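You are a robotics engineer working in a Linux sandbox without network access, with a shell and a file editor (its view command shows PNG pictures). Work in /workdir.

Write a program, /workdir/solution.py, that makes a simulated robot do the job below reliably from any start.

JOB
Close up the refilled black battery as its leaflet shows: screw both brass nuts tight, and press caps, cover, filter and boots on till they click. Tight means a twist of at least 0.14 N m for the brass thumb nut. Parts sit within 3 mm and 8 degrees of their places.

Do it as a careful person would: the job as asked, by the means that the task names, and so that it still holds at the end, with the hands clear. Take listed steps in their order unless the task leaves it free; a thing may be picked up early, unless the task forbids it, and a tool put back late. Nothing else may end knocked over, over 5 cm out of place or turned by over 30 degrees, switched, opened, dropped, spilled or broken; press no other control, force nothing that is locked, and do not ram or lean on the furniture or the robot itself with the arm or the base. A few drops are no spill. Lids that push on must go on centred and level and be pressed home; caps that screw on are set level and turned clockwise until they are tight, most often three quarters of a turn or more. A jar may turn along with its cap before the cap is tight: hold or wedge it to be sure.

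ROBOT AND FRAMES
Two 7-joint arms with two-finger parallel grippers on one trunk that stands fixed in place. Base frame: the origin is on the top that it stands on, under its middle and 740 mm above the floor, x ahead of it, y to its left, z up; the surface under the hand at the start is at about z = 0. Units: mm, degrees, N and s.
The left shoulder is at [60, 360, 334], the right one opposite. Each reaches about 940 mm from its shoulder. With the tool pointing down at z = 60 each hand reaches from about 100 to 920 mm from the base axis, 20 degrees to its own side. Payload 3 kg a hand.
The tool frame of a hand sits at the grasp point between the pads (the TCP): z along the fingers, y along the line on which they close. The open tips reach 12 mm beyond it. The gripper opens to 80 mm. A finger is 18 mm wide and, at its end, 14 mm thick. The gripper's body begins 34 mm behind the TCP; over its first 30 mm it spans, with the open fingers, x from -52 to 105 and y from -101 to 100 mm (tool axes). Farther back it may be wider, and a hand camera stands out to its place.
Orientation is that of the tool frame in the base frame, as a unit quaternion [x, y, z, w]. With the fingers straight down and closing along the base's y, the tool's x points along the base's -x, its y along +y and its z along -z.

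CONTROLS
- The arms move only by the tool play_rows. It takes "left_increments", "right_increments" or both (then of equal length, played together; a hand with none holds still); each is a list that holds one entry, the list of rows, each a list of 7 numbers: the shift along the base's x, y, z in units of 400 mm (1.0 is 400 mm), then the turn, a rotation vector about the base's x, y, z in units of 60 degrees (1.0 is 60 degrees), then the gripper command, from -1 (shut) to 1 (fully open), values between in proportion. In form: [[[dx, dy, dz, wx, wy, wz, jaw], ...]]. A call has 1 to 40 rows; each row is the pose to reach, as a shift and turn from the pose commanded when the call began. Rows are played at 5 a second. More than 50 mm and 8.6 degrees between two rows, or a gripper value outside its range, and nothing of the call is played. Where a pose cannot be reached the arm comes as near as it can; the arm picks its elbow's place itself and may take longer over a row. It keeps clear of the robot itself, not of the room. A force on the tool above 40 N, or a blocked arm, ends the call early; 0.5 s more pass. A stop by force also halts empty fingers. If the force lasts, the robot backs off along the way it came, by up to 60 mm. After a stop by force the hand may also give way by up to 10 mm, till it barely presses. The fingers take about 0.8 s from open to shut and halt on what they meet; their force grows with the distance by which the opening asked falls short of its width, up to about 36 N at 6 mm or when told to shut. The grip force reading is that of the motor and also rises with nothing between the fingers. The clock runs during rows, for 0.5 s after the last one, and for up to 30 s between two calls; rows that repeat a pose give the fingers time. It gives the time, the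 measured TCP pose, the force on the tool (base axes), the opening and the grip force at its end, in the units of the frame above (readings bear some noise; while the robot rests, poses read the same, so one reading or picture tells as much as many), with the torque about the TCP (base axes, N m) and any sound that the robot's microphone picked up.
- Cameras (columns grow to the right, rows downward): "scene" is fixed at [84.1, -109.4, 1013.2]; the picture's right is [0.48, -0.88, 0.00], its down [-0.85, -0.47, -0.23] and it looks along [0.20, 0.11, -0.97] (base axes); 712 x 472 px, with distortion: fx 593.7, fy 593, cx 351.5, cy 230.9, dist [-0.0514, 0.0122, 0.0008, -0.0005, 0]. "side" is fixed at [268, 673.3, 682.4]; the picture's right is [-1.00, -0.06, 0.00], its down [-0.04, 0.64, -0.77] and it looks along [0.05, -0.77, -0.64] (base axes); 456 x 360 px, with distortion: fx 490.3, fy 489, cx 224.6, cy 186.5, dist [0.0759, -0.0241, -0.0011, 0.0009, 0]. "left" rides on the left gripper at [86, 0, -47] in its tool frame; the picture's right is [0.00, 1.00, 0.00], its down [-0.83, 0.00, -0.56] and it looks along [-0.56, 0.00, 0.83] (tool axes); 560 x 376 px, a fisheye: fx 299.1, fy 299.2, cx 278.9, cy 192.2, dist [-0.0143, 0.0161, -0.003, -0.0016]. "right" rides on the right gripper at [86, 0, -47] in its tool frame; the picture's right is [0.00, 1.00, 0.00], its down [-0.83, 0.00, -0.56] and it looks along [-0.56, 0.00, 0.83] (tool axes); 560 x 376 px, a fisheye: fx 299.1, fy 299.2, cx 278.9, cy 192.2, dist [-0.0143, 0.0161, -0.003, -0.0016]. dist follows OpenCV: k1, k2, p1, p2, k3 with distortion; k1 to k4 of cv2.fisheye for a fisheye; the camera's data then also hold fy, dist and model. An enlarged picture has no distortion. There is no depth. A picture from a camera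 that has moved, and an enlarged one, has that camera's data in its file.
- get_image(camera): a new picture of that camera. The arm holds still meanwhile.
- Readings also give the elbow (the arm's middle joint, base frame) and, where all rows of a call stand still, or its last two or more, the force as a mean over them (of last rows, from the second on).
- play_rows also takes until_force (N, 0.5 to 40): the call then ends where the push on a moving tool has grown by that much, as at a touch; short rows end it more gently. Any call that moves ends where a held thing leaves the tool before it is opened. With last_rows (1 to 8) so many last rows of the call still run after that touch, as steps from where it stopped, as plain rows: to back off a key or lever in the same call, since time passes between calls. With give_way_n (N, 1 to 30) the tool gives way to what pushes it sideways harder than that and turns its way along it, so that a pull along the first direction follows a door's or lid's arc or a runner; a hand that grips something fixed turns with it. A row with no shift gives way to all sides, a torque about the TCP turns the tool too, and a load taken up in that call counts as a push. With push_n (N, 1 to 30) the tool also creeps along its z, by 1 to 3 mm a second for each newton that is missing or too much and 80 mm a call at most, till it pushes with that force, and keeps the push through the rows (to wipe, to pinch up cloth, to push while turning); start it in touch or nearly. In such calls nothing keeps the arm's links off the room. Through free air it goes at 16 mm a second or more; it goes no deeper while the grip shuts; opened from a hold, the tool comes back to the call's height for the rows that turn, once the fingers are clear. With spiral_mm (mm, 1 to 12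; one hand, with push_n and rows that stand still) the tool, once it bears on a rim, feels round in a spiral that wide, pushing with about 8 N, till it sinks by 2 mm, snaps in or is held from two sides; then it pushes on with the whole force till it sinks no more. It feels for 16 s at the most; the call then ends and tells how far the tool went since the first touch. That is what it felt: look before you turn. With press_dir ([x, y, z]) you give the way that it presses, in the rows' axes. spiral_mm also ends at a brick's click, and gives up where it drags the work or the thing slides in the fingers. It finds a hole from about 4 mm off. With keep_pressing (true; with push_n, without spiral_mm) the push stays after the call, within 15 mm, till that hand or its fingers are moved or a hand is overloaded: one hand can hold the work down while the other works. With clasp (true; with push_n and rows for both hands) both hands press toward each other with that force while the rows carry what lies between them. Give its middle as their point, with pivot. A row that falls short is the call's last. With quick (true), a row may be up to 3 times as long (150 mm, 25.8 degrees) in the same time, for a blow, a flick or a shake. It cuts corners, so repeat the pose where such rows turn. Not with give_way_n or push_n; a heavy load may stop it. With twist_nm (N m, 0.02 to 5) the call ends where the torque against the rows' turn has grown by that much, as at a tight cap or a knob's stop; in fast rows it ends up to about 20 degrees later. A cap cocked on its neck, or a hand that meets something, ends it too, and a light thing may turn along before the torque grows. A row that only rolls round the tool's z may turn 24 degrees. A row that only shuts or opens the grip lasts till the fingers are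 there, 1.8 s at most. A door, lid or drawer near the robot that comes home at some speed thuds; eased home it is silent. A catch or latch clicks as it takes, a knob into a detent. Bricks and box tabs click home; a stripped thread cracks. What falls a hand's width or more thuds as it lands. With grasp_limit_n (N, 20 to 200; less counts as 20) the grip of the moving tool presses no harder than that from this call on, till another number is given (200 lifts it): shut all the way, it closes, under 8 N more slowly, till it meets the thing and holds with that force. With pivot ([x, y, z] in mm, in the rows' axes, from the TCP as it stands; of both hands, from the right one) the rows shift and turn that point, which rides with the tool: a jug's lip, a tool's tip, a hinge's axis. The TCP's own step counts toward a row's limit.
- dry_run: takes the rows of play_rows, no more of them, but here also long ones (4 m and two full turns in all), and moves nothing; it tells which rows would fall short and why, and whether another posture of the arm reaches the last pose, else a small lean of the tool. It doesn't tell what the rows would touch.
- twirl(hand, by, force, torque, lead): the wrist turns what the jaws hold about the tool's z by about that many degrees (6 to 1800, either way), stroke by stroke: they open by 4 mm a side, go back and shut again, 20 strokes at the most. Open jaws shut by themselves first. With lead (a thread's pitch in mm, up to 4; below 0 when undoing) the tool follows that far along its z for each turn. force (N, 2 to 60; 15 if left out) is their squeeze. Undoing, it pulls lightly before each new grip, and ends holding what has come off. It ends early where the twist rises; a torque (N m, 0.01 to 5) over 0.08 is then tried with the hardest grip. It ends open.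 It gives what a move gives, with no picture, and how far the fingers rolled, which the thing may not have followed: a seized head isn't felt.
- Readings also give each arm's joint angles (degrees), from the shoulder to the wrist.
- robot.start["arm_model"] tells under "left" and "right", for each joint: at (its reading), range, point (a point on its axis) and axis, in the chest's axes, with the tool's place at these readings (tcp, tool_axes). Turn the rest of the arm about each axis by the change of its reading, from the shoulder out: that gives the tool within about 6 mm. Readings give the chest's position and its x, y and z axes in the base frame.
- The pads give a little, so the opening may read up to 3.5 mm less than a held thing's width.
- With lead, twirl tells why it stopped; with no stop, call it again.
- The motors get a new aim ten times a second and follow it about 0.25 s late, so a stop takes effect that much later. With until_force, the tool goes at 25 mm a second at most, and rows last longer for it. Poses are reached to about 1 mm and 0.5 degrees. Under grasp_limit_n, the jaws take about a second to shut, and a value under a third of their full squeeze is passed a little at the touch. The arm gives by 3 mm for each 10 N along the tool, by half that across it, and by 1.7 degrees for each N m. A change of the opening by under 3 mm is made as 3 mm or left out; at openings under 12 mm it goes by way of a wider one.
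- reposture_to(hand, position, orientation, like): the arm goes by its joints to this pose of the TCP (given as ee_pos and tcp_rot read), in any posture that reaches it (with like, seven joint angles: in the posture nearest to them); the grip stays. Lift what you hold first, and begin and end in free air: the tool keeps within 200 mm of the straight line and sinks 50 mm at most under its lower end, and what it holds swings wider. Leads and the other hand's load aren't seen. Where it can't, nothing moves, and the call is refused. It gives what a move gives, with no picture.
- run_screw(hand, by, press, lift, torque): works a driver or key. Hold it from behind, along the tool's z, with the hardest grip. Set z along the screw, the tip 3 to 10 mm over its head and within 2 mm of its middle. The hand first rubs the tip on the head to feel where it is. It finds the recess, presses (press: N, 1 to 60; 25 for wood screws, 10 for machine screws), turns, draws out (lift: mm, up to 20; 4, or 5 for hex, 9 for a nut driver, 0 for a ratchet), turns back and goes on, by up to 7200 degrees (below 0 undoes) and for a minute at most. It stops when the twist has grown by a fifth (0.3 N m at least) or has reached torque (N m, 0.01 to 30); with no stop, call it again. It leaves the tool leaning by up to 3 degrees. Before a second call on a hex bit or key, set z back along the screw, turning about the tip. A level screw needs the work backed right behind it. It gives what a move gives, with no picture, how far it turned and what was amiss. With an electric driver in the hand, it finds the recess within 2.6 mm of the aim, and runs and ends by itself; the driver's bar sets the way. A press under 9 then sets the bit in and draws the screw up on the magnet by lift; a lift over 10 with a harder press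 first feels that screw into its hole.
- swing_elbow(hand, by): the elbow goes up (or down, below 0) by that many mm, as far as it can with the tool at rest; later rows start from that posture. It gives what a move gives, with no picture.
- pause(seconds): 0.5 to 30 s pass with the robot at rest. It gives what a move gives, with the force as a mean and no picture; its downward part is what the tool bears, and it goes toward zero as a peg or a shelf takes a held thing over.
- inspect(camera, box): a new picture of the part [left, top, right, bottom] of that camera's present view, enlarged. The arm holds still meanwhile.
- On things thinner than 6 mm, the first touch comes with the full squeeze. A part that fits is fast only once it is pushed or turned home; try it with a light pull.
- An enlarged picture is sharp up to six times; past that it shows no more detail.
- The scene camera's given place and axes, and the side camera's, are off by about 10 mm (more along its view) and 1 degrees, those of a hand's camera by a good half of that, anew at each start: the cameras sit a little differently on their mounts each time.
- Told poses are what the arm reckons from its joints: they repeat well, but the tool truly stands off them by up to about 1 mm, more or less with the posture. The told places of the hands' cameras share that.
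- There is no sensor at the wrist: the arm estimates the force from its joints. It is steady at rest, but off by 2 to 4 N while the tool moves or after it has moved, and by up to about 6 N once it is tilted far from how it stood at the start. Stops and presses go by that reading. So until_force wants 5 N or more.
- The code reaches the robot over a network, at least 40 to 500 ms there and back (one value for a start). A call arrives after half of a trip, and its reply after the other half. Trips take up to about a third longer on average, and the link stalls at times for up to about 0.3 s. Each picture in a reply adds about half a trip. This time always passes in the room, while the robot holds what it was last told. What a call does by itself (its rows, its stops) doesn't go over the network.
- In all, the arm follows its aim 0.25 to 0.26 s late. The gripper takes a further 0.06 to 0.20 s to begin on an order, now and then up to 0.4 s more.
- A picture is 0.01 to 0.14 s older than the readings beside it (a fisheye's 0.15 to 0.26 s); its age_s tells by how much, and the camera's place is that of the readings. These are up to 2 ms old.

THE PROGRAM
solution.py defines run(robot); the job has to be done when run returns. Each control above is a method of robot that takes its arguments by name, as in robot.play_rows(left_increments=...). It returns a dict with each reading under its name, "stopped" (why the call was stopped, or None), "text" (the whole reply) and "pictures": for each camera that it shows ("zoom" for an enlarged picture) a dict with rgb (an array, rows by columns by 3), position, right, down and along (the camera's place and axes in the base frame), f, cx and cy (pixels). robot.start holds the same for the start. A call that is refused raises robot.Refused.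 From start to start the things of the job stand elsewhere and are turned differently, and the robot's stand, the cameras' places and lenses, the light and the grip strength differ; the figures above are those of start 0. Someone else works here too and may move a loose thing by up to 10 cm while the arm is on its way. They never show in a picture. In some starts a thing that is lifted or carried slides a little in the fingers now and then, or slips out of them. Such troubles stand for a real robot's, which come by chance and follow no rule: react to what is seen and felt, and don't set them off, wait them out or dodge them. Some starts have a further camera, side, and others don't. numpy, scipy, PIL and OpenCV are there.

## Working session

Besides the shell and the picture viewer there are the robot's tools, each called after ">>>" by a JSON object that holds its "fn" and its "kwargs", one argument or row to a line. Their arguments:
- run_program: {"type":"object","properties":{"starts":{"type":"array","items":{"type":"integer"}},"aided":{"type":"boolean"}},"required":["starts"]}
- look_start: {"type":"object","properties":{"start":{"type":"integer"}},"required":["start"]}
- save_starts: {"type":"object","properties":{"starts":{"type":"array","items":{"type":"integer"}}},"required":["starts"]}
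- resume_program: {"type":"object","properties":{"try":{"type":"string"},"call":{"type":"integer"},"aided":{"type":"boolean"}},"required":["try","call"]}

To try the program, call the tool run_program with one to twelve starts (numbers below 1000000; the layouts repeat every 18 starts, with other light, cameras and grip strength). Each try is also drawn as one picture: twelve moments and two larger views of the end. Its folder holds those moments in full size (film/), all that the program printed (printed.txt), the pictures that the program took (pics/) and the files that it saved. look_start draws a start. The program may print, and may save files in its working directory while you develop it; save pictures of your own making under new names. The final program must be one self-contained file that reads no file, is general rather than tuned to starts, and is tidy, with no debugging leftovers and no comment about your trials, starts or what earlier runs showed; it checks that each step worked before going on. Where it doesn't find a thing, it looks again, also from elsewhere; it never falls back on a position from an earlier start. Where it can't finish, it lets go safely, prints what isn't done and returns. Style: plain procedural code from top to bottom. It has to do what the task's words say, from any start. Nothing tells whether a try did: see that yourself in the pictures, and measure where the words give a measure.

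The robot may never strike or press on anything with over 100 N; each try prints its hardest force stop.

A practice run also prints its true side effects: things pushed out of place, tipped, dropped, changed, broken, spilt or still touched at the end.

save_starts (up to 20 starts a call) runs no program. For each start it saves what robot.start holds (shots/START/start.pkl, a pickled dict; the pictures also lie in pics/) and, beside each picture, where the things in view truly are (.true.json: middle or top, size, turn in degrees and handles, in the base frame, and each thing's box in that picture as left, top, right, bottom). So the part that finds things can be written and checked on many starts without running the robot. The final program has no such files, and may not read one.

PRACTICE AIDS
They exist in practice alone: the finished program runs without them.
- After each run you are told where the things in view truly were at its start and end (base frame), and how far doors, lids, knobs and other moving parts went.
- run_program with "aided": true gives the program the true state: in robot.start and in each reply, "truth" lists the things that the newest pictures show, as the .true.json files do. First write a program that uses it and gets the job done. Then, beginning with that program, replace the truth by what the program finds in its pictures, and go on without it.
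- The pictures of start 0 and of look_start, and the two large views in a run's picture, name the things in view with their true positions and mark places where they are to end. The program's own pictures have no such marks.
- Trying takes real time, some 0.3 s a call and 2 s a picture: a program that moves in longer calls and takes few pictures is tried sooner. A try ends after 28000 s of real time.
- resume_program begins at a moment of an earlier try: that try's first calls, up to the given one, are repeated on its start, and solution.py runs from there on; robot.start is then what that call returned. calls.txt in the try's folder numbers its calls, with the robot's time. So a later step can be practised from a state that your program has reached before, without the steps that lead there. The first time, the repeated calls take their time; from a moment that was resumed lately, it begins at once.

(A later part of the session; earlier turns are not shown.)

```bash
cd /workdir && cat src/15_fingers.py src/20_battery.py
```

```text
# ---------------------------------------------------------------- a hand camera's mount, from its fingers

# Edges of one fully open finger in the tool frame.
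FINGER_LINES = np.array([
    (8.75, 49.41, 8.49, 8.60, 49.50, -5.51), (6.26, 40.55, 11.42, 6.93, 48.54, 11.10),
    (9.04, 54.00, 8.00, 8.83, 54.26, -5.48), (8.99, 48.04, -5.99, -9.01, 47.92, -6.07),
    (-8.77, 40.01, -5.49, -8.93, 48.00, -5.63), (8.74, 55.61, -5.86, 9.39, 60.41, -14.07),
    (-8.89, 47.91, -6.12, -9.85, 52.87, -14.37), (-8.79, 40.01, -5.49, -8.71, 39.91, 0.01),
    (9.04, 47.85, -6.10, 9.72, 54.51, -17.24)])


def from_tool(view):
    """The same view, with its camera's place given in the tool frame."""
    rotation = np.stack([-np.array(view["down"]), view["right"], view["along"]], 1) @ turn("y", CAMERA_LEAN)
    return {**view, "eye": (view["eye"] - view["position"]) @ rotation + CAMERA, "axes": rotation.T @ view["axes"]}


def fit_mount(whole, close_ups):
    """The mount's error, from the whole picture and one close-up of each open finger."""
    fingers = [np.vstack([line_edges(line[:3] * [1, side, 1], line[3:] * [1, side, 1], 10) for line in FINGER_LINES])
               for side in (-1, 1)]
    both, told = np.vstack(fingers), from_tool(mounted(whole, np.zeros(6)))
    span = np.arange(-20, 20.1, 1.0)
    shift = best_shift(told, both[::3], lattice(span, span, span[::2]) @ told["axes"].T, 1.6)[0]
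    mount = fit_edges(lambda m: [(from_tool(mounted(whole, m)), both)], np.r_[-shift @ told["axes"], 0, 0, 0],
                      np.repeat([5.0, 0.5], 3), (4, 3, 2))[0]
    return fit_edges(lambda m: [(from_tool(mounted(view, m)), edges) for view, edges in zip(close_ups, fingers)],
                     mount, np.repeat([5.0, 1.0], 3), (7, 5, 3, 3))


# ---------------------------------------------------------------- seeing the battery
# Its pose is x, y, z and heading.

def on_battery(pose, points):
    return np.asarray(points, float) @ turn("z", pose[3]).T + pose[:3]


def battery_edges():
    edges = [line_edges((-74.8, -43.2, 79.5), (74.8, -43.2, 79.5), 20),
             box_edges(-39.7, 39.7, 19.35, 43.55, 94.1, 8), ring_edges(*VENT, 94.1, 5.7, 20),
             box_edges(24.9, 33.45, 32.5, 36.6, 94.1, 5)]
    edges += [ring_edges(x, y, 87.05, 2.88, 12) for x, y in NECKS]
    for side, stud in zip((-1, 1), STUDS):
        edges += [line_edges((side * 74.8, -43.2, 79.5), (side * 74.8, 15, 79.5), 10),
                  box_edges(side * 47.9, side * 74.35, 16.8, 43.6, 89.5, 6),
                  ring_edges(*stud, 93.4, 8.45, 20), ring_edges(*stud, 115.0, 2.05, 8)]
    arm = np.vstack([line_edges((1.8, -1.08, 0), (4.4, -1.08, 0), 3), line_edges((4.7, -0.4, 0), (4.7, 0.4, 0), 2),
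                     line_edges((4.4, 1.08, 0), (1.8, 1.08, 0), 3)])
    edges += [placed(arm, (-29.55, 32.05, 94.1), turn("z", angle)) for angle in (0, 90, 180, 270)]
    return np.vstack(edges)


def battery_guesses(view):
    """Poses that put the red terminal on a red patch and the white + and - signs on bright marks."""
    rgb = cv2.GaussianBlur(view["rgb"], (0, 0), 1.0)
    bright = tones(rgb)[0]
    signs = np.array([(-29.5, 32, 94), (29.2, 34.5, 94)]) - [*STUDS[0], 90]
    around = np.array([(4.5, 5.5, 0), (4.5, -5.5, 0), (-4.5, 5.5, 0), (-4.5, -5.5, 0)])
    headings = np.arange(0.0, 360.0, 1.0)
    turns = np.array([turn("z", heading) for heading in headings])
    shifts = lattice(range(-6, 7, 2), range(-6, 7, 2), [0])
    guesses = []
    for outline in cv2.findContours(is_red(rgb).astype(np.uint8), cv2.RETR_EXTERNAL, cv2.CHAIN_APPROX_SIMPLE)[0]:
        middle, sides, _ = cv2.minAreaRect(on_level(view, outline[:, 0], 90)[:, :2].astype(np.float32))
        if min(sides) < 20 or max(sides) > 45:
            continue

        def probe(point):
            return sample(bright, project(view, [*middle, 90] + shifts[:, None] + turns @ point))

        marks = [probe(sign) - np.max([probe(sign + step) for step in around], 0) for sign in signs]
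        score = np.min(marks, 0) + 0.3 * np.sum(marks, 0)
        i, j = np.unravel_index(np.argmax(score), score.shape)
        if score[i, j] > 0.1:
            guesses.append(np.r_[[*middle, 0] + shifts[i] - turns[j] @ [*STUDS[0], 0], headings[j]])
    return guesses


def fit_battery(view, guess, edges):
    """The battery's pose near the guess, and how well the picture bears it out."""
    pixel = np.linalg.norm(on_battery(guess, (0, 0, 90)) - view["eye"]) / view["f"]
    shifts = lattice(np.arange(-4, 4.1), np.arange(-4, 4.1), [0])
    tries = [(*best_shift(view, placed(edges, guess[:3], turn("z", heading)), shifts, max(1.0, 0.6 / pixel)), heading)
             for heading in guess[3] + np.arange(-3, 3.1)]
    shift, _, heading = max(tries, key=lambda item: item[1])
    return fit_edges(lambda pose: [(view, placed(edges, pose[:3], turn("z", pose[3])))],
                     np.r_[guess[:3] + shift, heading], 3.0, (4, 3, 2, 2))


def battery_blocks(fitted):
    """The battery and the parts on it as upright blocks: x, y, half length, half width (0 if round), top."""
    blocks = [(0, 0, 75, 43.5, 80), (0, 31.5, 40, 12, 94)]
    for x, y in STUDS:
        blocks += [(x, y, 13.3, 13.3, 89.5), (x, y, 8.5, 0, 93.4), (x, y, 3, 0, 115)]
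    for kind, (x, y), home, _ in fitted:
        length, width, height = COVER if kind == "cover" else (ROUND[kind][0], 0, ROUND[kind][1])
        blocks.append((x, y, length, width, home + height))
    return blocks + [(x, y, 4.5, 0, 87) for x, y in NECKS]


def open_battery_edges(view, pose, fitted):
    """The battery's edges that neither it nor the parts on it hide from this camera."""
    edges = battery_edges()
    eye = (view["eye"] - pose[:3]) @ turn("z", pose[3])
    rays = edges[:, None, :3] + unit(eye - edges[:, :3])[:, None] * np.arange(2.0, 70.0, 1.5)[:, None]
    hidden = np.zeros(rays.shape[:2], bool)
    for x, y, length, width, top in battery_blocks(fitted):
        dx, dy = np.abs(rays[..., 0] - x), np.abs(rays[..., 1] - y)
        hidden |= ((dx < length) & (dy < width) if width else np.hypot(dx, dy) < length + 0.7) & (rays[..., 2] < top)
    return edges[~hidden.any(1)]
```

```bash
cd /workdir && cat src/25_parts.py
```

```text
# ---------------------------------------------------------------- seeing loose parts on the bench

def against_bench(view):
    """The picture's tones, less those of the green mat."""
    if "tones" not in view:
        tone = np.stack(tones(cv2.GaussianBlur(view["rgb"].astype(np.float32), (0, 0), 1.0)), -1)
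        greenish = (tone[..., 1] > 0.04) & (tone[..., 1] < 0.2) & (np.abs(tone[..., 2]) < 0.4) & (tone[..., 0] > 3.9)
        mat = tone[greenish] if greenish.sum() > 200 else tone.reshape(-1, 3)
        mat = mat[mat[:, 0] >= np.percentile(mat[:, 0], 80) - 0.6]
        view["tones"] = tone - np.median(mat, 0)
    return view["tones"]


def disc(radius):
    return cv2.getStructuringElement(cv2.MORPH_ELLIPSE, (2 * round(radius) + 1,) * 2)


def large_patches(mask, pixels):
    _, labels, stats, _ = cv2.connectedComponentsWithStats(mask.astype(np.uint8), connectivity=4)
    return mask & (stats[:, cv2.CC_STAT_AREA] >= pixels)[labels]


def bench_mask(view):
    """The pixels that show the bare mat or its yellow lines."""
    if "bench" not in view:
        light, green, warm = np.moveaxis(against_bench(view), -1, 0)
        mat = (green > -0.036) & (green < 0.08) & (np.abs(warm) < 0.2) & (light > -0.62)
        yellow = (green > 0.1) & (warm > 0.45) & (light > -0.8)
        _, labels, stats, _ = cv2.connectedComponentsWithStats(yellow.astype(np.uint8))
        scale = view["f"] / view["eye"][2]
        stripe = yellow & (np.hypot(stats[:, 2], stats[:, 3]) > 60 * scale)[labels]
        fringe = ndimage.binary_dilation(stripe, iterations=3) & (green > 0) & (light > -0.62)
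        bores = cv2.morphologyEx(light, cv2.MORPH_BLACKHAT, disc(5 * scale)) > 0.35
        bores &= cv2.erode(cv2.morphologyEx(yellow.astype(np.uint8), cv2.MORPH_CLOSE, disc(5 * scale)), disc(4 * scale)) > 0
        nuts = cv2.dilate(bores.astype(np.uint8), disc(6 * scale)) > 0
        view["bench"] = large_patches(ndimage.binary_opening((mat | stripe | fringe) & ~nuts, iterations=2), 500)
    return view["bench"]


def cylinder_edges(view, foot, axis, radius, low, high, bevel=0.0):
    """What a camera sees of a cylinder: the rim that faces it, its flanks and the other rim's outline."""
    if (view["eye"] - foot) @ axis < (low + high) / 2:
        axis, low, high = -axis, -high, -low
    side = unit(np.cross(axis, view["eye"] - foot))
    front = np.cross(side, axis)
    graze = np.arccos(min(1.0, radius / max((view["eye"] - foot) @ front, 1e-6)))
    angle = np.linspace(-1, 1, 12) * max(graze, 1.0)
    cos, sin = np.cos(angle), np.sin(angle)
    near_arc = np.stack([radius * cos, radius * sin, 0 * cos, -sin, cos, 0 * cos], 1)
    edges = [ring_edges(0, 0, high, radius - bevel, 24), placed(near_arc, low * UP, np.eye(3))]
    if bevel and unit(view["eye"] - foot) @ axis > 0.77:
        edges.append(placed(near_arc, (high - bevel) * UP, turn("z", 180)))
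    edges += [line_edges((radius * cos[end], radius * sin[end], low), (radius * cos[end], radius * sin[end], high), 4)
              for end in (0, -1)]
    return placed(np.vstack(edges), foot, np.stack([front, side, axis], 1))


def part_edges(view, kind, foot, axis=UP):
    radius, height = ROUND[kind]
    edges = cylinder_edges(view, foot, axis, radius, STEM.get(kind, (0, 0))[1], height, BEVEL[kind])
    if kind in BORE:
        edges = np.vstack([edges, cylinder_edges(view, foot, axis, BORE[kind], 0.0, height)[:24]])
    return edges


def kinds_of_colour(tone):
    light, green, warm = tone
    if green < -0.25 and warm > 0.4:
        return ["red boot"]
    if warm > 0.45:
        return ["nut"]
    return ["cap", "black boot"] * bool(light < -0.25) + ["spacer"] * bool(light > -0.9) + ["filter"] * bool(light > -0.3)


def top_matches(view, kind, foot):
    """Whether the top face has this kind's colour, and a bore only if the kind has one."""
    radius, height = ROUND[kind]

    def tone(distance):
        return np.median(sample(against_bench(view), project(view, foot + ring_edges(0, 0, height, distance, 16)[:, :3])), 0)

    face, middle = tone(0.76 * radius), tone(1.3)
    pierced = abs(middle[0] - face[0]) > 0.16
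    return kind in kinds_of_colour(face) and pierced == (kind in BORE)


def fit_along(view, edges, directions, spans):
    """Move an edge model along two directions, within the spans, onto the picture's edges: the shift and its score."""
    pixel = np.linalg.norm(view["eye"] - edges[:, :3].mean(0)) / view["f"]
    step = max(max(spans) / 12, pixel)
    blur = max(1.0, 0.6 * step / pixel)
    shift = best_shift(view, edges, lattice(*(np.arange(-span, span + 0.01, step) for span in spans)) @ directions, blur)[0]
    last = np.clip(0.8 / pixel, 2.4, 6.0)
    rest, score = fit_edges(lambda v: [(view, edges + [*(shift + v @ directions), 0, 0, 0])], [0, 0], 5.0, (last + 1.5 * blur, last))
    return shift + rest @ directions, score


def fit_standing(view, kind, near, search):
    """The foot of a part of this kind that stands upright near a place, and how well it fits."""
    foot = np.array([near[0], near[1], 0.0])
    shift, score = fit_along(view, part_edges(view, kind, foot), np.eye(3)[:2], (search, search))
    return foot + shift, score


def blobs(view):
    """Outlines of whatever lies wholly on the bench in an enlarged picture, each with its middle tone."""
    other = ndimage.binary_opening(~bench_mask(view), iterations=2).astype(np.uint8)
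    for outline in cv2.findContours(other, cv2.RETR_LIST, cv2.CHAIN_APPROX_NONE)[0]:
        if len(outline) > 12 and inside(view, outline[:, 0], 3).all() and cv2.contourArea(outline, oriented=True) < 0:
            filled = cv2.drawContours(np.zeros_like(other), [outline], -1, 1, -1) > 0
            yield outline[:, 0], np.median(against_bench(view)[filled], 0)


def find_round_parts(view):
    """Upright parts, and small things of no known upright shape (kind None), in an enlarged picture."""
    found = []
    for outline, tone in blobs(view):
        middle, sides, _ = cv2.minAreaRect(on_level(view, outline, 7)[:, :2].astype(np.float32))
        if min(sides) < 3.5 or max(sides) > 55:
            continue
        fits = []
        for kind, (radius, _) in ROUND.items():
            if (kind in BORE and min(sides) < 28) or (kind in kinds_of_colour(tone) and -5 < min(sides) - 2 * radius < 12):
                foot, score = fit_standing(view, kind, middle, 9.0)
                if score > 0.6 and top_matches(view, kind, foot):
                    fits.append({"kind": kind, "at": foot[:2], "score": score})
        if fits:
            found.append(max(fits, key=lambda fit: fit["score"]))
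        elif min(sides) > 6:
            found.append({"kind": None, "at": np.array(middle), "score": 0.0, "size": max(sides), "tone": tone})
    return found


def cover_edges(view, foot, rotation):
    """The cover's top edges, and the lower edges of the walls that face the camera."""
    length, width, height = COVER
    x, y, _ = (view["eye"] - foot) @ rotation
    facing = np.repeat([x < -length, y < -width, x > length, y > width], 14)
    return placed(np.vstack([box_edges(0.3 - length, length - 0.3, 0.3 - width, width - 0.3, height - 0.3, 14),
                             box_edges(-length, length, -width, width, 0.3, 14)[facing]]), foot, rotation)


def fit_cover(view, near, heading, level=0.0):
    foot = np.array([near[0], near[1], level])
    edges = cover_edges(view, foot, turn("z", heading))
    span = np.arange(-6, 6.1, 1.0)
    shift = best_shift(view, edges, lattice(span, span, [0]), 2.0)[0]
    edges = edges - [*foot, 0, 0, 0]
    values, score = fit_edges(lambda v: [(view, placed(edges, [v[0], v[1], level], turn("z", v[2])))],
                              [*(foot + shift)[:2], 0], 5.0, (8, 5, 3, 2.5))
    return {"kind": "cover", "at": values[:2], "heading": heading + values[2], "score": score}


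def find_cover(view):
    light, green, warm = np.moveaxis(against_bench(view), -1, 0)
    slate = ndimage.binary_opening((green < -0.05) & (warm < -0.03) & (light < 0.45), iterations=3)
    slate = cv2.morphologyEx(slate.astype(np.uint8), cv2.MORPH_OPEN, disc(15 * view["f"] / view["eye"][2]))
    found = []
    for outline in cv2.findContours(slate, cv2.RETR_EXTERNAL, cv2.CHAIN_APPROX_SIMPLE)[0]:
        middle, sides, angle = cv2.minAreaRect(on_level(view, outline[:, 0], COVER[2])[:, :2].astype(np.float32))
        if 38 < min(sides) < 54 and 138 < max(sides) < 158:
            cover = fit_cover(view, middle, angle + 90 * (sides[1] > sides[0]))
            around = placed(box_edges(-83, 83, -32, 32, 0, 10), [*cover["at"], 0], turn("z", cover["heading"]))
            if cover["score"] > 0.6 and sample(bench_mask(view), project(view, around[:, :3])).mean() > 0.4:
                found.append(cover)
    return found
```

```bash
cd /workdir && cat src/30_room.py src/40_move.py
```

```text
# ---------------------------------------------------------------- room for the hand
# A stance is the tool's x, y, z, its heading and its tilt about the line on which the fingers close.
# At heading 0 and tilt 0 the fingers point down and the camera is on the robot's side of them.

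MAP_CORNER, MAP_CELLS, CELL = np.array([-240.0, -800.0]), (520, 860), 2.0
UNSEEN = 280.0  # the height taken for whatever was never seen to be free
MARGINS = {18: 0.0, 10: 1.0, 5: 3.0, 2: 9.0}  # clearance: what it costs to have no more than that


def attitude(stance):
    return turn("z", stance[3]) @ turn("y", 180 + stance[4])


def shoulder(hand):
    return np.array([60.0, 360.0 * HANDS[hand], 334.0])


def bearing(hand, place):
    return float(np.degrees(np.arctan2(place[1] - shoulder(hand)[1], place[0] - shoulder(hand)[0])))


def wrist_heading(hand, place, heading):
    """The same heading, counted in the turn that the last joint can reach."""
    middle = bearing(hand, place) - 45 * HANDS[hand]
    return middle + wrap(heading - middle)


def wrist(hand, stance):
    axis = attitude(stance)[:, 2]
    knuckle = stance[:3] - 207 * axis
    inward = shoulder(hand) + 300 * UP - knuckle
    return knuckle + 88 * unit(inward - (inward @ axis) * axis)


def strain(hand, stance):
    """How awkward a stance is for the arm: about 0 if easy, over 10 if hardly in reach."""
    reach = np.linalg.norm(wrist(hand, stance) - shoulder(hand))
    twist = abs(stance[3] - bearing(hand, stance) + 45 * HANDS[hand])
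    return max(0, 290 - reach) / 15 + max(0, reach - 620) / 10 + twist / 150 + max(0, twist - 115) / 8


def box_points(xs, ys, zs, step=6.0):
    points = lattice(*(np.linspace(low, high, int(np.ceil((high - low) / step)) + 1) for low, high in (xs, ys, zs)))
    return points[np.any((points == points.min(0)) | (points == points.max(0)), 1)]


def body_points():
    """Points on the gripper's body, its camera and the last link, in the tool frame."""
    camera = box_points((-13, 13), (-22, 22), (-13, 13)) @ turn("y", -34).T + [88, 0, -66]
    strut = box_points((-32, 32), (-6, 6), (-6, 6)) @ turn("y", -20).T + [55, 0, -83]
    link = [ring_edges(0, 0, z, 46, 28)[:, :3] for z in range(-290, -100, 12)]
    return np.vstack([box_points((-24, 26), (-102, 102), (-106, -34), 7), box_points((-52, -28), (-18, 18), (-84, -45)),
                      box_points((-32, 32), (-102, 102), (-152, -106), 12), camera, strut, *link])


BODY = body_points()
WRIST = 72 * unit(box_points((-1, 1), (-1, 1), (-1, 1), 0.4))


def finger_points(opening):
    one = np.vstack([box_points((-9, 9), (0, 14.3), (-6, TIP), 3.6), box_points((-11, 11), (8, 27), (-34, -16))])
    one = one + [0, opening / 2, 0]
    return np.vstack([one, one * [1, -1, 1]])


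def hand_points(hand, stance, fingers):
    return np.vstack([np.vstack([fingers, BODY]) @ attitude(stance).T + stance[:3], WRIST + wrist(hand, stance)])


def map_cells(points):
    return (np.asarray(points, float)[..., 1::-1] - MAP_CORNER[::-1]) / CELL


def footprint(at, heading, length, width):
    """The map's cells under a block, or under a disc if its width is 0."""
    outline = (np.array([(-1, -1, 0), (1, -1, 0), (1, 1, 0), (-1, 1, 0)]) * [length, width, 0] if width
               else ring_edges(0, 0, 0, length, 16)[:, :3])
    cells = map_cells(outline @ turn("z", heading).T + [at[0], at[1], 0])
    return cv2.fillConvexPoly(np.zeros(MAP_CELLS, np.uint8), np.rint(16 * cells).astype(np.int32), 1, shift=4) > 0


def thing_block(thing):
    if thing["kind"] == "cover":
        return COVER
    radius, height = ROUND.get(thing["kind"]) or (thing["size"] / 2, min(thing["size"], 30))
    return radius, 0, height


def plain_bench(view):
    """The bench's pixels, without the mottled things that merely have its colour."""
    light, green, warm = np.moveaxis(against_bench(view), -1, 0)
    grain = np.abs(light - cv2.GaussianBlur(light, (0, 0), 2.5))
    smooth = grain < max(0.028, 5 * np.median(grain))
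    lines = ndimage.binary_dilation((green > 0.07) & (warm > 0.3), iterations=4)
    plain = large_patches(cv2.erode((bench_mask(view) & (smooth | lines)).astype(np.uint8), disc(6)) > 0, 600)
    if view.get("model") == "fisheye":
        plain &= light > -0.42
    return (cv2.dilate(plain.astype(np.uint8), disc(9)) > 0) & ndimage.binary_erosion(bench_mask(view))


def carve(job, view):
    """Space through which the bench is seen in two pictures is free."""
    bench = plain_bench(view)
    kept = []
    for points in np.array_split(job["unseen"], 1 + len(job["unseen"]) // 50000):
        pixels = project(view, points[:, :3])
        points[:, 3] += inside(view, pixels) & sample(bench, pixels)
        kept.append(points[points[:, 3] < 2])
    job["unseen"], job["fixed"] = np.vstack(kept), None
    pixels = project(view, job["ground"])
    light, green, warm = sample(against_bench(view), pixels).T
    job["paper"] += np.where((light > -0.35) & (green < -0.036) & (np.abs(warm) < 0.25), 1, -0.5) * inside(view, pixels)


def run_sums(values, mask):
    """For each cell, the sum of the values along x for as long as the mask has lasted."""
    total = np.cumsum(values, 0)
    return total - np.maximum.accumulate(total * ~mask, 0)


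def fixed_heights(job):
    """The height of what stands on the bench, from the space not seen to be free."""
    if job["fixed"] is None:
        solid = np.zeros((MAP_CELLS[0] // 2, MAP_CELLS[1] // 2, int(UNSEEN / 10) + 1), bool)
        solid[tuple(((job["unseen"][:, :3] - [*MAP_CORNER, 0]) // [2 * CELL, 2 * CELL, 10]).astype(int).T)] = True
        heights = 10.0 * np.argmin(solid, 2)
        heights *= large_patches(heights > 0, 12)
        # The leaflets, wide sheets at the back of the bench, lean away from the robot.
        taken = ndimage.binary_closing(heights > 0, np.ones((5, 1)), border_value=1)
        depth, rest = (2 * CELL * run_sums(taken[::way], taken[::way])[::way] for way in (1, -1))
        front = (depth + rest > 130) & (depth < 70) & ~np.logical_and.accumulate(taken, 0)
        paper = ndimage.uniform_filter(np.sign(job["paper"].reshape(heights.shape)) * front, (35, 50))
        leaflet = run_sums(front & (ndimage.maximum_filter(paper, (1, 50)) > 0.08), taken) > 0
        heights = np.where(leaflet, np.minimum(UNSEEN, 2.0 * depth), ndimage.maximum_filter(heights * ~leaflet, 3))
        job["fixed"] = np.kron(heights, np.ones((2, 2))).astype(np.float32)
    return job["fixed"]


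def height_map(job, without=()):
    """Heights of everything on the bench except the given things."""
    heights = fixed_heights(job).copy()
    pose = job["battery"]
    blocks = [(thing["at"], thing.get("heading", 0), *thing_block(thing), not any(thing is other for other in without))
              for thing in job["things"]]
    if pose is not None:
        job["explained"] |= footprint(pose, pose[3], 96, 66)
        blocks += [(on_battery(pose, (x, y, 0)), pose[3], *size, True) for x, y, *size in battery_blocks(job["fitted"])]
    for thing in job["things"]:
        length, width, _ = thing_block(thing)
        job["explained"] |= footprint(thing["at"], thing.get("heading", 0), length + 13, width and width + 13) & bool(thing["kind"])
    heights[job["explained"]] = 0
    for at, heading, length, width, top, counted in blocks:
        if counted:
            heights = np.maximum(heights, footprint(at, heading, length - 0.5, width and width - 0.5) * np.float32(top))
    return heights


def padded(heights, margin):
    grown = cv2.dilate(heights, disc(margin / CELL))
    return grown + (grown > 0) * np.float32(margin / 2)


def padded_maps(heights):
    return {margin: padded(heights, margin) for margin in MARGINS}


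def overlap(heights, points):
    """How far the points would have to rise to be clear."""
    return float(np.max(sample(heights, map_cells(points)) - points[:, 2]))


def in_sight(heights, stance, point):
    """Whether nothing stands between the hand's camera and a point."""
    return overlap(heights, np.linspace(point, stance[:3] + attitude(stance) @ (CAMERA + 8 * UP), 30)[5:]) <= 0


def crowding(maps, hand, stance, fingers):
    """The cost of the hand's clearance in a stance; infinite if it has none."""
    points = hand_points(hand, stance, fingers)
    if points[len(fingers):, 2].min() < 8:
        return np.inf
    return next((cost for margin, cost in MARGINS.items() if overlap(maps[margin], points) <= 0), np.inf)


# ---------------------------------------------------------------- moving

def command(job, control, **arguments):
    reply = getattr(job["robot"], control)(**arguments)
    job["now"].update(reply)
    for line in reply["text"].splitlines():
        if line.startswith("heard:"):
            job["clicks"] += line.count("snap") + line.count("click") - line.count("pop")
    if "hand" in arguments:
        job["aim"][arguments["hand"]] = tool_pose(job, arguments["hand"])[0]
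    return reply


def tool_pose(job, hand):
    return np.array(job["now"][hand + "_ee_pos"], float), Rotation.from_quat(job["now"][hand + "_tcp_rot"]).as_matrix()


def stance_of(job, hand):
    position, rotation = tool_pose(job, hand)
    heading = np.degrees(np.arctan2(-rotation[0, 1], rotation[1, 1]))
    by_joint = bearing(hand, position) + HANDS[hand] * job["now"][hand + "_joint angles"][6]
    tilt = np.degrees(np.arctan2(rotation[2, 0], -rotation[2, 2]))
    return np.array([*position, by_joint + wrap(heading - by_joint), tilt])


def raised(stance, by):
    return stance + [0, 0, by, 0, 0]


def at_level(stance, z):
    return raised(stance, z - stance[2])


def rows_for(job, hand, stances):
    position, rotation = job["aim"][hand], tool_pose(job, hand)[1]
    rows, before = [], np.zeros(3)
    for stance in stances:
        vector = Rotation.from_matrix(attitude(stance) @ rotation.T).as_rotvec(degrees=True)
        before = min((vector + laps * 360 * unit(vector) for laps in (0, -1, 1)), key=lambda v: np.linalg.norm(v - before))
        rows.append([*((stance[:3] - position) / 400).tolist(), *(before / 60).tolist(), job["jaw"][hand] / 40 - 1])
    return rows


def play(job, hand, rows, **options):
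    """Play rows, and keep track of the commanded position, from which the next rows count."""
    reply = command(job, "play_rows", **{hand + "_increments": [rows]}, **options)
    aim = job["aim"][hand] + 400 * np.array(rows[-1][:3])
    off = tool_pose(job, hand)[0] - aim
    job["aim"][hand] = aim + np.where(np.abs(off) < 1.2, 0.2 * any(rows[-1][:3]) * off, off)
    return reply


def stand(job, hand, rows, **options):
    return play(job, hand, [[0.0] * 6 + [job["jaw"][hand] / 40 - 1]] * rows, **options)


def set_jaw(job, hand, opening, **options):
    job["jaw"][hand] = float(opening)
    stand(job, hand, 2, **options)
    return job["now"][hand + "_grip_width"]


def check_hold(job, hand):
    if job["held"] and job["held"]["hand"] == hand and job["now"][hand + "_grip_width"] < 3:
        kind, job["held"] = job["held"]["kind"], None
        job["lost near"] = tool_pose(job, hand)[0][:2]
        raise Setback(f"the {kind} slipped out of the fingers")


def follow(job, hand, stances, step=42.0, **options):
    """Move through the stances. Gives True if a touch that was asked for ended the move."""
    fine = [np.r_[job["aim"][hand], stance_of(job, hand)[3:]]]
    for stance in stances:
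        change = stance - fine[-1]
        count = int(np.ceil(max(np.linalg.norm(change[:3]) / step, np.linalg.norm(change[3:]) / 7.6, 1e-6)))
        fine += list(np.linspace(fine[-1], stance, count + 1)[1:])
    fine = fine[1:] + 2 * [fine[-1]]
    while fine:
        here = stance_of(job, hand)
        if np.linalg.norm((fine[0] - here)[:3]) > 49 or np.linalg.norm(wrap((fine[0] - here)[3:])) > 8.4:
            raise Setback("the arm fell short on its way")
        some = list(itertools.takewhile(lambda stance: np.linalg.norm((stance - fine[0])[3:]) < 160, fine[:40]))
        fine = fine[len(some) - 1:] if len(some) < len(fine) else []
        stopped = play(job, hand, rows_for(job, hand, some), **options)["stopped"]
        check_hold(job, hand)
        if stopped and "until_force" in options:
            return True
        if stopped:
            raise Setback(stopped)
    if np.linalg.norm(stance_of(job, hand)[:3] - stances[-1][:3]) > 12:
        raise Setback("the arm fell short of its aim")
    return False


def in_reach(job, hand, stances):
    try:
        return "every row is in reach" in command(job, "dry_run", **{hand + "_increments": [rows_for(job, hand, stances)]})["text"]
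    except job["robot"].Refused:
        return False


def route(hand, start, end, heights, load):
    """Stances that lead up, round the shoulder and down again, with the hand and its load above the heights."""
    share = np.linspace(0, 1, 25)[:, None]
    path = start + (end - start) * share
    ends = np.array([(np.radians(bearing(hand, stance)), apart(stance, shoulder(hand))) for stance in (start, end)])
    angle, radius = (ends[0] + (ends[1] - ends[0]) * share).T
    if min(apart(stance, shoulder(hand)) for stance in path) < min(340, radius.min() - 5):
        path[:, :2] = shoulder(hand)[:2] + radius[:, None] * np.stack([np.cos(angle), np.sin(angle)], 1)
    level = max(stance[2] + overlap(heights, hand_points(hand, stance, load)) for stance in path)
    level = max(level, 140 * (apart(start, end) > 20))
    path[:, 2] = np.maximum(path[:, 2], level + 8)
    return list(path[::6]) + [end]


def load_points(kind):
    """The fingers, from shut to open, with a part of this kind in them."""
    length, width, depth = (115, 23, 20) if kind == "cover" else (15, 14, 30) if kind else (9, 9, TIP)
    return np.vstack([finger_points(80), finger_points(40), box_points((-length, length), (-width, width), (0, depth), 12)])


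def way_to(job, hand, stance):
    return route(hand, stance_of(job, hand), stance, padded(height_map(job), 20),
                 load_points(job["held"] and job["held"]["kind"]))


def rise(job, hand, level):
    here = stance_of(job, hand)
    if here[2] < level:
        follow(job, hand, [at_level(here, level)])


def park(job, hand):
    """Take an arm up and out to its own side, into an easy posture."""
    side = HANDS[hand]
    rest = np.array([420.0, 520.0 * side, 560.0, 24.0 * side, 0.0])
    rise(job, hand, 330)
    way = way_to(job, hand, rest)
    if in_reach(job, hand, way):
        follow(job, hand, way)
    joints = job["now"][hand + "_joint angles"]
    if apart(stance_of(job, hand), rest) > 20 or max(abs(joints[2]), abs(joints[4])) > 45:
        command(job, "reposture_to", hand=hand, position=rest[:3].tolist(), like=[-24, -25, 0, 105, 0, 100, 0],
                orientation=Rotation.from_matrix(attitude(rest)).as_quat().tolist())
    job["out"].discard(hand)


def take_turn(job, hand):
    """Only one arm works over the bench at a time."""
    for other in job["out"] - {hand}:
        park(job, other)


def go_first_reachable(job, options, tries=14):
    """Of options (cost, hand, stances, ...), take the cheapest whose stances are in reach, and go to its first."""
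    options = sorted((option for option in options if np.isfinite(option[0])), key=lambda option: option[0])
    failed = []
    while options and len(failed) < tries:
        def doubt(option):
            likeness = [np.linalg.norm((option[2][-1] - other[2][-1]) / [60, 60, 60, 30, 15])
                        for other in failed if other[1] == option[1]]
            return option[0] + 2 * bool(job["out"] - {option[1]}) + 8 * np.sum(np.exp(-np.square(likeness)))

        option = options.pop(int(np.argmin([doubt(option) for option in options])))
        _, hand, stances, *_ = option
        take_turn(job, hand)
        way = way_to(job, hand, stances[0])
        if in_reach(job, hand, way + stances[1:]):
            job["out"].add(hand)
            follow(job, hand, way)
            return option
        failed.append(option)
    return None
```

```bash
cd /workdir && cat src/50_look.py src/60_pick.py
```

```text
# ---------------------------------------------------------------- looking

def look(job, hand, box=None):
    """A picture from a hand's camera: all of its view, or the given box enlarged."""
    if box is None:
        picture = command(job, "get_image", camera=hand)["pictures"][hand]
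    else:
        picture = command(job, "inspect", camera=hand, box=[int(value) for value in box])["pictures"]["zoom"]
    return mounted(picture, job["mount"].get(hand, np.zeros(6)))


def look_at(job, hand, point, radius):
    """An enlarged picture of what lies within a radius of a point."""
    lens = from_tool(mounted(job["lens"][hand], job["mount"].get(hand, np.zeros(6))))
    position, rotation = tool_pose(job, hand)
    local = (np.asarray(point, float) - position) @ rotation
    size = np.array(lens["rgb"].shape[1::-1])
    half = min(lens["f"] * np.arctan2(radius, np.linalg.norm(local - lens["eye"])), 0.42 * size[1])
    middle = np.clip(project(lens, local), half, size - half)
    return look(job, hand, [*(middle - half), *(middle + half)])


def calibrate(job, hand):
    """Learn how the hand's camera sits on its mount."""
    set_jaw(job, hand, 80)
    position, rotation = tool_pose(job, hand)
    close_ups = [look_at(job, hand, position + rotation @ (4, 48 * side, 0), 28) for side in (-1, 1)]
    mount, score = fit_mount(look(job, hand), close_ups)
    if score > 0.7:
        job["mount"][hand] = mount


def note_battery(job, view):
    """Update the battery's pose if this picture shows it."""
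    known = [job["battery"]] if job["battery"] is not None else []
    for guess in itertools.chain(known, battery_guesses(view)):
        edges = open_battery_edges(view, guess, job["fitted"])
        pixels = project(view, on_battery(guess, edges[:, :3]))
        edges = edges[inside(view, pixels, 8) & ~sample(hand_shadow(job, view), pixels)]
        if len(edges) >= 50:
            pose, score = fit_battery(view, guess, edges)
            if score > 0.55 and abs(pose[2]) < 8:
                job["battery"] = pose
                return True
    return False


def hand_shadow(job, view):
    """The pixels that the fingers and what they hold may hide."""
    shadow = np.zeros(view["rgb"].shape[:2], np.uint8)
    if job["held"]:
        length, width, height = thing_block(job["held"])
        width = width or length
        part = box_points((-length - 3, length + 3), (-width - 1, width + 1), (-height, 1), 200) + job["held"]["foot"]
        for points in (part, finger_points(2 * width + 3)):
            cv2.fillConvexPoly(shadow, cv2.convexHull(project(from_tool(view), points).astype(np.int32)), 1)
    return shadow > 0


def note_things(job, view):
    """Update the list of loose things from a picture taken from above."""
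    def gone(thing):
        pixels = project(view, ring_edges(*thing["at"], 6, 4.5, 8)[:, :3])
        return inside(view, pixels, 8).all() and sample(bench_mask(view), pixels).mean() > 0.7

    things = [thing for thing in job["things"] if not gone(thing)]
    for found in find_round_parts(view) + find_cover(view):
        found["score"] -= 0.3 * apart(found["at"], view["eye"]) / view["eye"][2]
        found["round"] = job["round"]
        same = [thing for thing in things if apart(thing["at"], found["at"]) < 12 or thing["kind"] == found["kind"] == "cover"]
        if all(thing["round"] < job["round"] or thing["score"] < found["score"] for thing in same):
            things = [thing for thing in things if not any(thing is other for other in same)] + [found]
    job["things"] = things


def look_down(job, place, height=480.0, hands=tuple(HANDS)):
    """Look at the bench around a place from above, and note what is there."""
    options = []
    for hand, swing, tilt in itertools.product(hands, (0, -40, 40, -80, 80), (34, 15, 50, 65)):
        stance = np.array([0, 0, 0, 0.6 * bearing(hand, place) + swing, tilt], float)
        stance[:3] = [place[0], place[1], 0] - attitude(stance) @ (CAMERA + turn("y", -CAMERA_LEAN) @ (0, 0, height))
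        stance[:3] = min(stance[0], 520), np.clip(stance[1], -560, 680), max(stance[2], UNSEEN + 50)
        options.append((strain(hand, stance) + abs(tilt - 34) / 6 + abs(swing) / 40, hand, [stance]))
    chosen = go_first_reachable(job, options, 8)
    if chosen:
        hand = chosen[1]
        if hand not in job["mount"]:
            calibrate(job, hand)
        if job["jaw"][hand] < 80 and not job["held"]:
            set_jaw(job, hand, 80)
        if hand in job["mount"]:
            view = look_at(job, hand, [place[0], place[1], 0], 0.4 * height)
            carve(job, look(job, hand))
            carve(job, view)
            note_battery(job, view)
            note_things(job, view)


def survey(job):
    """Look over the whole work place, each hand on its own side."""
    job["round"] += 1
    for hand in sorted(HANDS, key=lambda hand: hand not in job["out"]):
        for x, y in ((280, 290), (440, 300), (440, 70), (270, 60), (110, -150)):
            look_down(job, (x, y * HANDS[hand]), hands=[hand])


def loose(job, kind):
    """The parts of a kind that lie among this job's things, not at a neighbouring work place."""
    middle = np.median([thing["at"] for thing in job["things"] if thing["kind"]], 0) if job["middle"] is None else job["middle"]
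    wanted = sum(step[0] == kind for step in STEPS if step not in job["fitted"])
    near = [thing for thing in job["things"] if thing["kind"] == kind and apart(thing["at"], middle) < 470]
    return sorted(near, key=lambda thing: apart(thing["at"], middle))[:wanted]


def search(job, found):
    """Look from one place after another until found() holds: near the last trouble, then everywhere."""
    job["round"] += 1
    places = lattice((110, 280, 440), (-480, -300, -100, 100, 300, 520))
    start = job["middle"] if job["lost near"] is None else job["lost near"]
    for place in [start] + sorted(places, key=lambda place: apart(place, start)):
        if found():
            break
        if apart(place, job["middle"]) < 520:
            look_down(job, place)
    return found()


# ---------------------------------------------------------------- picking up and putting down

# How far above a part's foot the finger tips take it.
TIP_LEVEL = {"cap": 5.0, "filter": 10.0, "spacer": 2.0, "nut": 2.5, "black boot": 14.0, "red boot": 14.0, "cover": 6.0}
SOFT_GRIP = {"cap": 12.3, "black boot": 23.0, "red boot": 23.0}  # openings that leave rubber parts round
TILTS = (0, 12, -12, 20, -20, -27, 30, 40, 50)


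def open_width(kind):
    return 2 * (COVER[1] if kind == "cover" else ROUND[kind][0]) + 9


def grip_stance(hand, kind, at, heading, tilt):
    """The stance in which the pads close on a part that stands at this place on the bench."""
    cos, sin = np.cos(np.radians(tilt)), np.sin(np.radians(tilt))
    z = TIP_LEVEL[kind] - (0.6 if tilt else 0) + TIP * cos + 8 * abs(sin)
    ahead = np.interp(abs(tilt), (0, 25, 50), (0, 1.0, 3.0)) * np.sign(tilt)
    x, y, _ = [at[0], at[1], 0] + turn("z", heading) @ (ahead, 0, 0)
    return np.array([x, y, z, wrist_heading(hand, at, heading), tilt])


def grip_options(thing, maps, hands, tilts):
    """Ways to take a thing: cost, hand, the stances above it and at it, and the thing."""
    fingers = finger_points(open_width(thing["kind"]))
    if thing["kind"] == "cover":
        along = turn("z", thing["heading"])[:2, 0]
        holds = [(thing["at"] + shift * along, thing["heading"] + half, abs(shift) / 8)
                 for shift in range(-40, 41, 10) for half in (0, 180)]
    else:
        holds = [(thing["at"], heading, 0) for heading in range(0, 360, 10)]
    options = []
    for hand, tilt, (at, heading, cost) in itertools.product(hands, tilts, holds):
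        stance = grip_stance(hand, thing["kind"], at, heading, tilt)
        cost += strain(hand, stance) + abs(tilt) / 8
        if cost < 25:
            options.append((cost + crowding(maps, hand, stance, fingers), hand, [raised(stance, 80), stance], thing))
    return [option for option in options if np.isfinite(option[0])]


def forget(job, thing):
    job["things"] = [other for other in job["things"] if other is not thing]


def sight(job, hand, thing):
    """A thing's place, measured afresh from close by."""
    kind = thing["kind"]
    if kind == "cover":
        seen = fit_cover(look_at(job, hand, [*thing["at"], 8], 110), thing["at"], thing["heading"])
    else:
        foot, score = fit_standing(look_at(job, hand, [*thing["at"], ROUND[kind][1] / 2], 42), kind, thing["at"], 8.0)
        seen = {"at": foot[:2], "score": score}
    if seen["score"] < 0.5:
        forget(job, thing)
        job["lost near"] = thing["at"]
        raise Setback(f"the {kind} is no longer where it was seen")
    return seen


def lower(job, hand, stance):
    """Go down to a stance, ready to stop at a touch; the last bit takes out what the arm is off by."""
    for aim, step in ((raised(stance, 9), 5.0), (stance, 3.0)):
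        if follow(job, hand, [aim], step, until_force=9) and stance_of(job, hand)[2] > stance[2] + 2.5:
            job["lost near"] = stance[:2]
            raise Setback("the hand met something on its way down")


def measure_hold(job):
    """See that the part is still in the fingers, and how far it has slid in them."""
    held = job["held"]
    hand, kind = held["hand"], held["kind"]
    length, width, height = thing_block(held)
    position, rotation = tool_pose(job, hand)
    upright = attitude([0, 0, 0, 0, held["tilt"]]).T
    view = from_tool(look_at(job, hand, position + rotation @ held["foot"] + height / 2 * UP, length + 17))
    if kind == "cover":
        edges = cover_edges(view, held["foot"], upright)
    else:
        edges = part_edges(view, kind, held["foot"], upright[:, 2])
        if kind in SOFT_GRIP:
            edges[:, [1, 4]] *= min(1, (job["now"][hand + "_grip_width"] + 0.3) / (2 * length))
    shift, score = fit_along(view, edges, upright.T[1:], (1.0, 7.0))
    if score > 0.4:
        held["foot"] = held["foot"] + shift * [1, 0, 1]
    return shift, score


def pick_up(job, option):
    """From the stance above a thing: look, go down, grip it and lift it."""
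    _, hand, (above, stance, *_), thing = option
    kind, before, heading = thing["kind"], thing["at"], thing.get("heading", 0)
    set_jaw(job, hand, 80 if kind == "cover" else open_width(kind))
    thing.update(sight(job, hand, thing))
    turned = thing.get("heading", 0) - heading
    stance = np.array([*(thing["at"] + turn("z", turned)[:2, :2] @ (stance[:2] - before)), *(stance[2:] + [0, turned, 0])])
    job["jaw"][hand] = open_width(kind)
    lower(job, hand, stance)
    visible = kind != "cover" and in_sight(padded(height_map(job, [thing]), 8), stance, [*thing["at"], 4])
    if visible and apart(sight(job, hand, thing)["at"], thing["at"]) > 4:
        job["lost near"] = thing["at"]
        raise Setback(f"the {kind} has moved")
    position, rotation = tool_pose(job, hand)
    width = set_jaw(job, hand, SOFT_GRIP.get(kind, 0))
    forget(job, thing)
    if not 3 < width < open_width(kind) - 7:
        set_jaw(job, hand, open_width(kind))
        job["lost near"] = thing["at"]
        raise Setback(f"the fingers did not close on the {kind}")
    foot = ([*thing["at"], 0] - position) @ rotation * [1, 0, 1]
    job["held"] = {"hand": hand, "kind": kind, "foot": foot, "tilt": stance[4]}
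    follow(job, hand, [raised(stance, 12), at_level(stance, above[2])], 30.0)
    measure_hold(job)


def holding_stance(held, foot, heading):
    """The stance that has the held part upright with its foot at a point."""
    stance = np.array([0, 0, 0, heading, held["tilt"]], float)
    stance[:3] = foot - attitude(stance) @ held["foot"]
    return stance


def let_go(job, opening=None):
    held, job["held"] = job["held"], None
    set_jaw(job, held["hand"], opening or open_width(held["kind"]))


def put_down(job, keep_clear=None):
    """Stand the held part on a free spot from which it can be taken straight from above."""
    held = job["held"]
    hand, kind = held["hand"], held["kind"]
    heights = height_map(job)
    maps, fingers = padded_maps(heights), finger_points(open_width(kind))
    spots = lattice(range(160, 461, 15), job["middle"][1] + np.arange(-270, 271, 15))
    free, roomy = (sample(ndimage.distance_transform_edt(heights <= low) * CELL, map_cells(spots)) for low in (0, 35))
    here = stance_of(job, hand)
    costs = [apart(spot, here) / 100 + max(0, 55 - gap) / 4 + max(0, 120 - room) / 12
             + min(strain(other, grip_stance(other, kind, spot, bearing(other, spot), 0)) for other in fitters(job))
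             + strain(hand, holding_stance(held, [*spot, 0], bearing(hand, spot)))
             + (max(0, 160 - apart(spot, keep_clear)) / 5 if keep_clear is not None else 0)
             if gap > 28 else np.inf for spot, gap, room in zip(spots, free, roomy)]
    options = []
    for index, heading in itertools.product(np.argsort(costs)[:25], range(0, 360, 15)):
        stance = holding_stance(held, [*spots[index], 0], wrist_heading(hand, spots[index], heading))
        if not maps[5][footprint(spots[index], heading, *thing_block(held)[:2])].any():
            cost = costs[index] + strain(hand, stance) + 2 * crowding(maps, hand, stance, fingers) + abs(stance[3] - here[3]) / 90
            options.append((cost, hand, [raised(stance, 35), stance], spots[index]))
    chosen = go_first_reachable(job, options, 20)
    if not chosen:
        raise Setback(f"there is no free spot for the {kind}")
    above, stance = chosen[2]
    follow(job, hand, [raised(stance, 6)], 5.0, until_force=8)
    follow(job, hand, [raised(stance, -2.5)], 1.2, until_force=5)
    let_go(job)
    follow(job, hand, [raised(above, 45)])
    job["things"].append({"kind": kind, "at": chosen[3], "heading": stance[3], "score": 0.0, "round": job["round"]})


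def fitters(job):
    """The hands that can work on the battery with ease, or else the better one."""
    def worst(hand):
        corners = on_battery(job["battery"], lattice((-60, 60), (-19, 30), [105]))
        return max(strain(hand, np.array([*corner, bearing(hand, corner), 0])) for corner in corners)

    return [hand for hand in HANDS if worst(hand) < 3] or [min(HANDS, key=worst)]


def slide_cover(job, cover):
    """Slide the cover, with the finger tips on its top, to where the hand has room to grip it."""
    heights = height_map(job, [cover])
    maps, fingers = padded_maps(heights), finger_points(40)
    outline = box_points((-COVER[0], COVER[0]), (-COVER[1], COVER[1]), (0.5, 1))
    moves = lattice(range(-160, 161, 20), range(-200, 201, 20), (0, -25, 25, -50, 50))
    options = []
    for move in sorted(moves, key=np.linalg.norm)[1:]:
        path = [*cover["at"], cover["heading"]] + move * np.linspace(0, 1, 12)[:, None]
        if any(overlap(maps[5], outline @ turn("z", heading).T + [x, y, 0]) > 0 for x, y, heading in path[:0:-1]):
            continue
        grips = grip_options({"kind": "cover", "at": path[-1, :2], "heading": path[-1, 2]}, maps, fitters(job), [0])
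        for hand, quarter in itertools.product(HANDS, (-90, 90)) if grips else ():
            first = wrist_heading(hand, cover["at"], cover["heading"] + quarter)
            stances = [np.array([x, y, COVER[2] + TIP, first + heading - cover["heading"], 0]) for x, y, heading in path]
            cost = max(crowding(maps, hand, stance, fingers) + strain(hand, stance) for stance in stances)
            cost += np.linalg.norm(move) / 40 + 2 * min(grip[0] for grip in grips)
            if np.isfinite(cost):
                options.append((cost, hand, [raised(stances[0], 70), stances[0], stances[-1]]))
        if len(options) > 60:
            break
    chosen = go_first_reachable(job, options)
    if not chosen:
        return False
    _, hand, (above, start, end) = chosen
    set_jaw(job, hand, 40)
    lower(job, hand, raised(start, 4))
    follow(job, hand, [raised(start, -4)], 1.5, until_force=5)
    stand(job, hand, 3, push_n=7)
    follow(job, hand, [at_level(end, stance_of(job, hand)[2])], 7.0, push_n=7)
    rise(job, hand, above[2])
    job["round"] += 1
    look_down(job, end, 420)
    return True


def fetch(job, step):
    """End up holding the step's part upright, in a hand that can fit it. Parts in tight spots are moved first."""
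    kind = step[0]
    for _ in range(6):
        if not search(job, lambda: loose(job, kind)):
            raise Setback(f"no {kind} is to be seen")
        maps = [(thing, padded_maps(height_map(job, [thing]))) for thing in loose(job, kind)]
        options = [option for thing, room in maps for option in grip_options(thing, room, fitters(job), [0])]
        chosen = go_first_reachable(job, [option for option in options if option[0] < 14])
        if chosen:
            return pick_up(job, chosen)
        thing = maps[0][0]
        if not thing.get("studied"):
            job["round"] += 1
            look_down(job, thing["at"], 420)
            for other in job["things"]:
                other["studied"] = apart(other["at"], thing["at"]) < 100
            continue
        if kind == "cover" and slide_cover(job, thing):
            continue
        chosen = go_first_reachable(job, [option for thing, room in maps for option in grip_options(thing, room, HANDS, TILTS)], 40)
        if chosen:
            pick_up(job, chosen)
            put_down(job)
            continue
        neighbours = [other for other in job["things"] if other is not thing and other["kind"]
                      and apart(other["at"], thing["at"]) < 150]
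        chosen = go_first_reachable(job, [
            (cost + apart(other["at"], thing["at"]) / 8, *rest) for other in neighbours
            for cost, *rest in grip_options(other, padded_maps(height_map(job, [other])), HANDS, TILTS)], 20)
        if not chosen:
            break
        pick_up(job, chosen)
        put_down(job, thing["at"])
    raise Setback(f"no hand can get at the {kind}")
```

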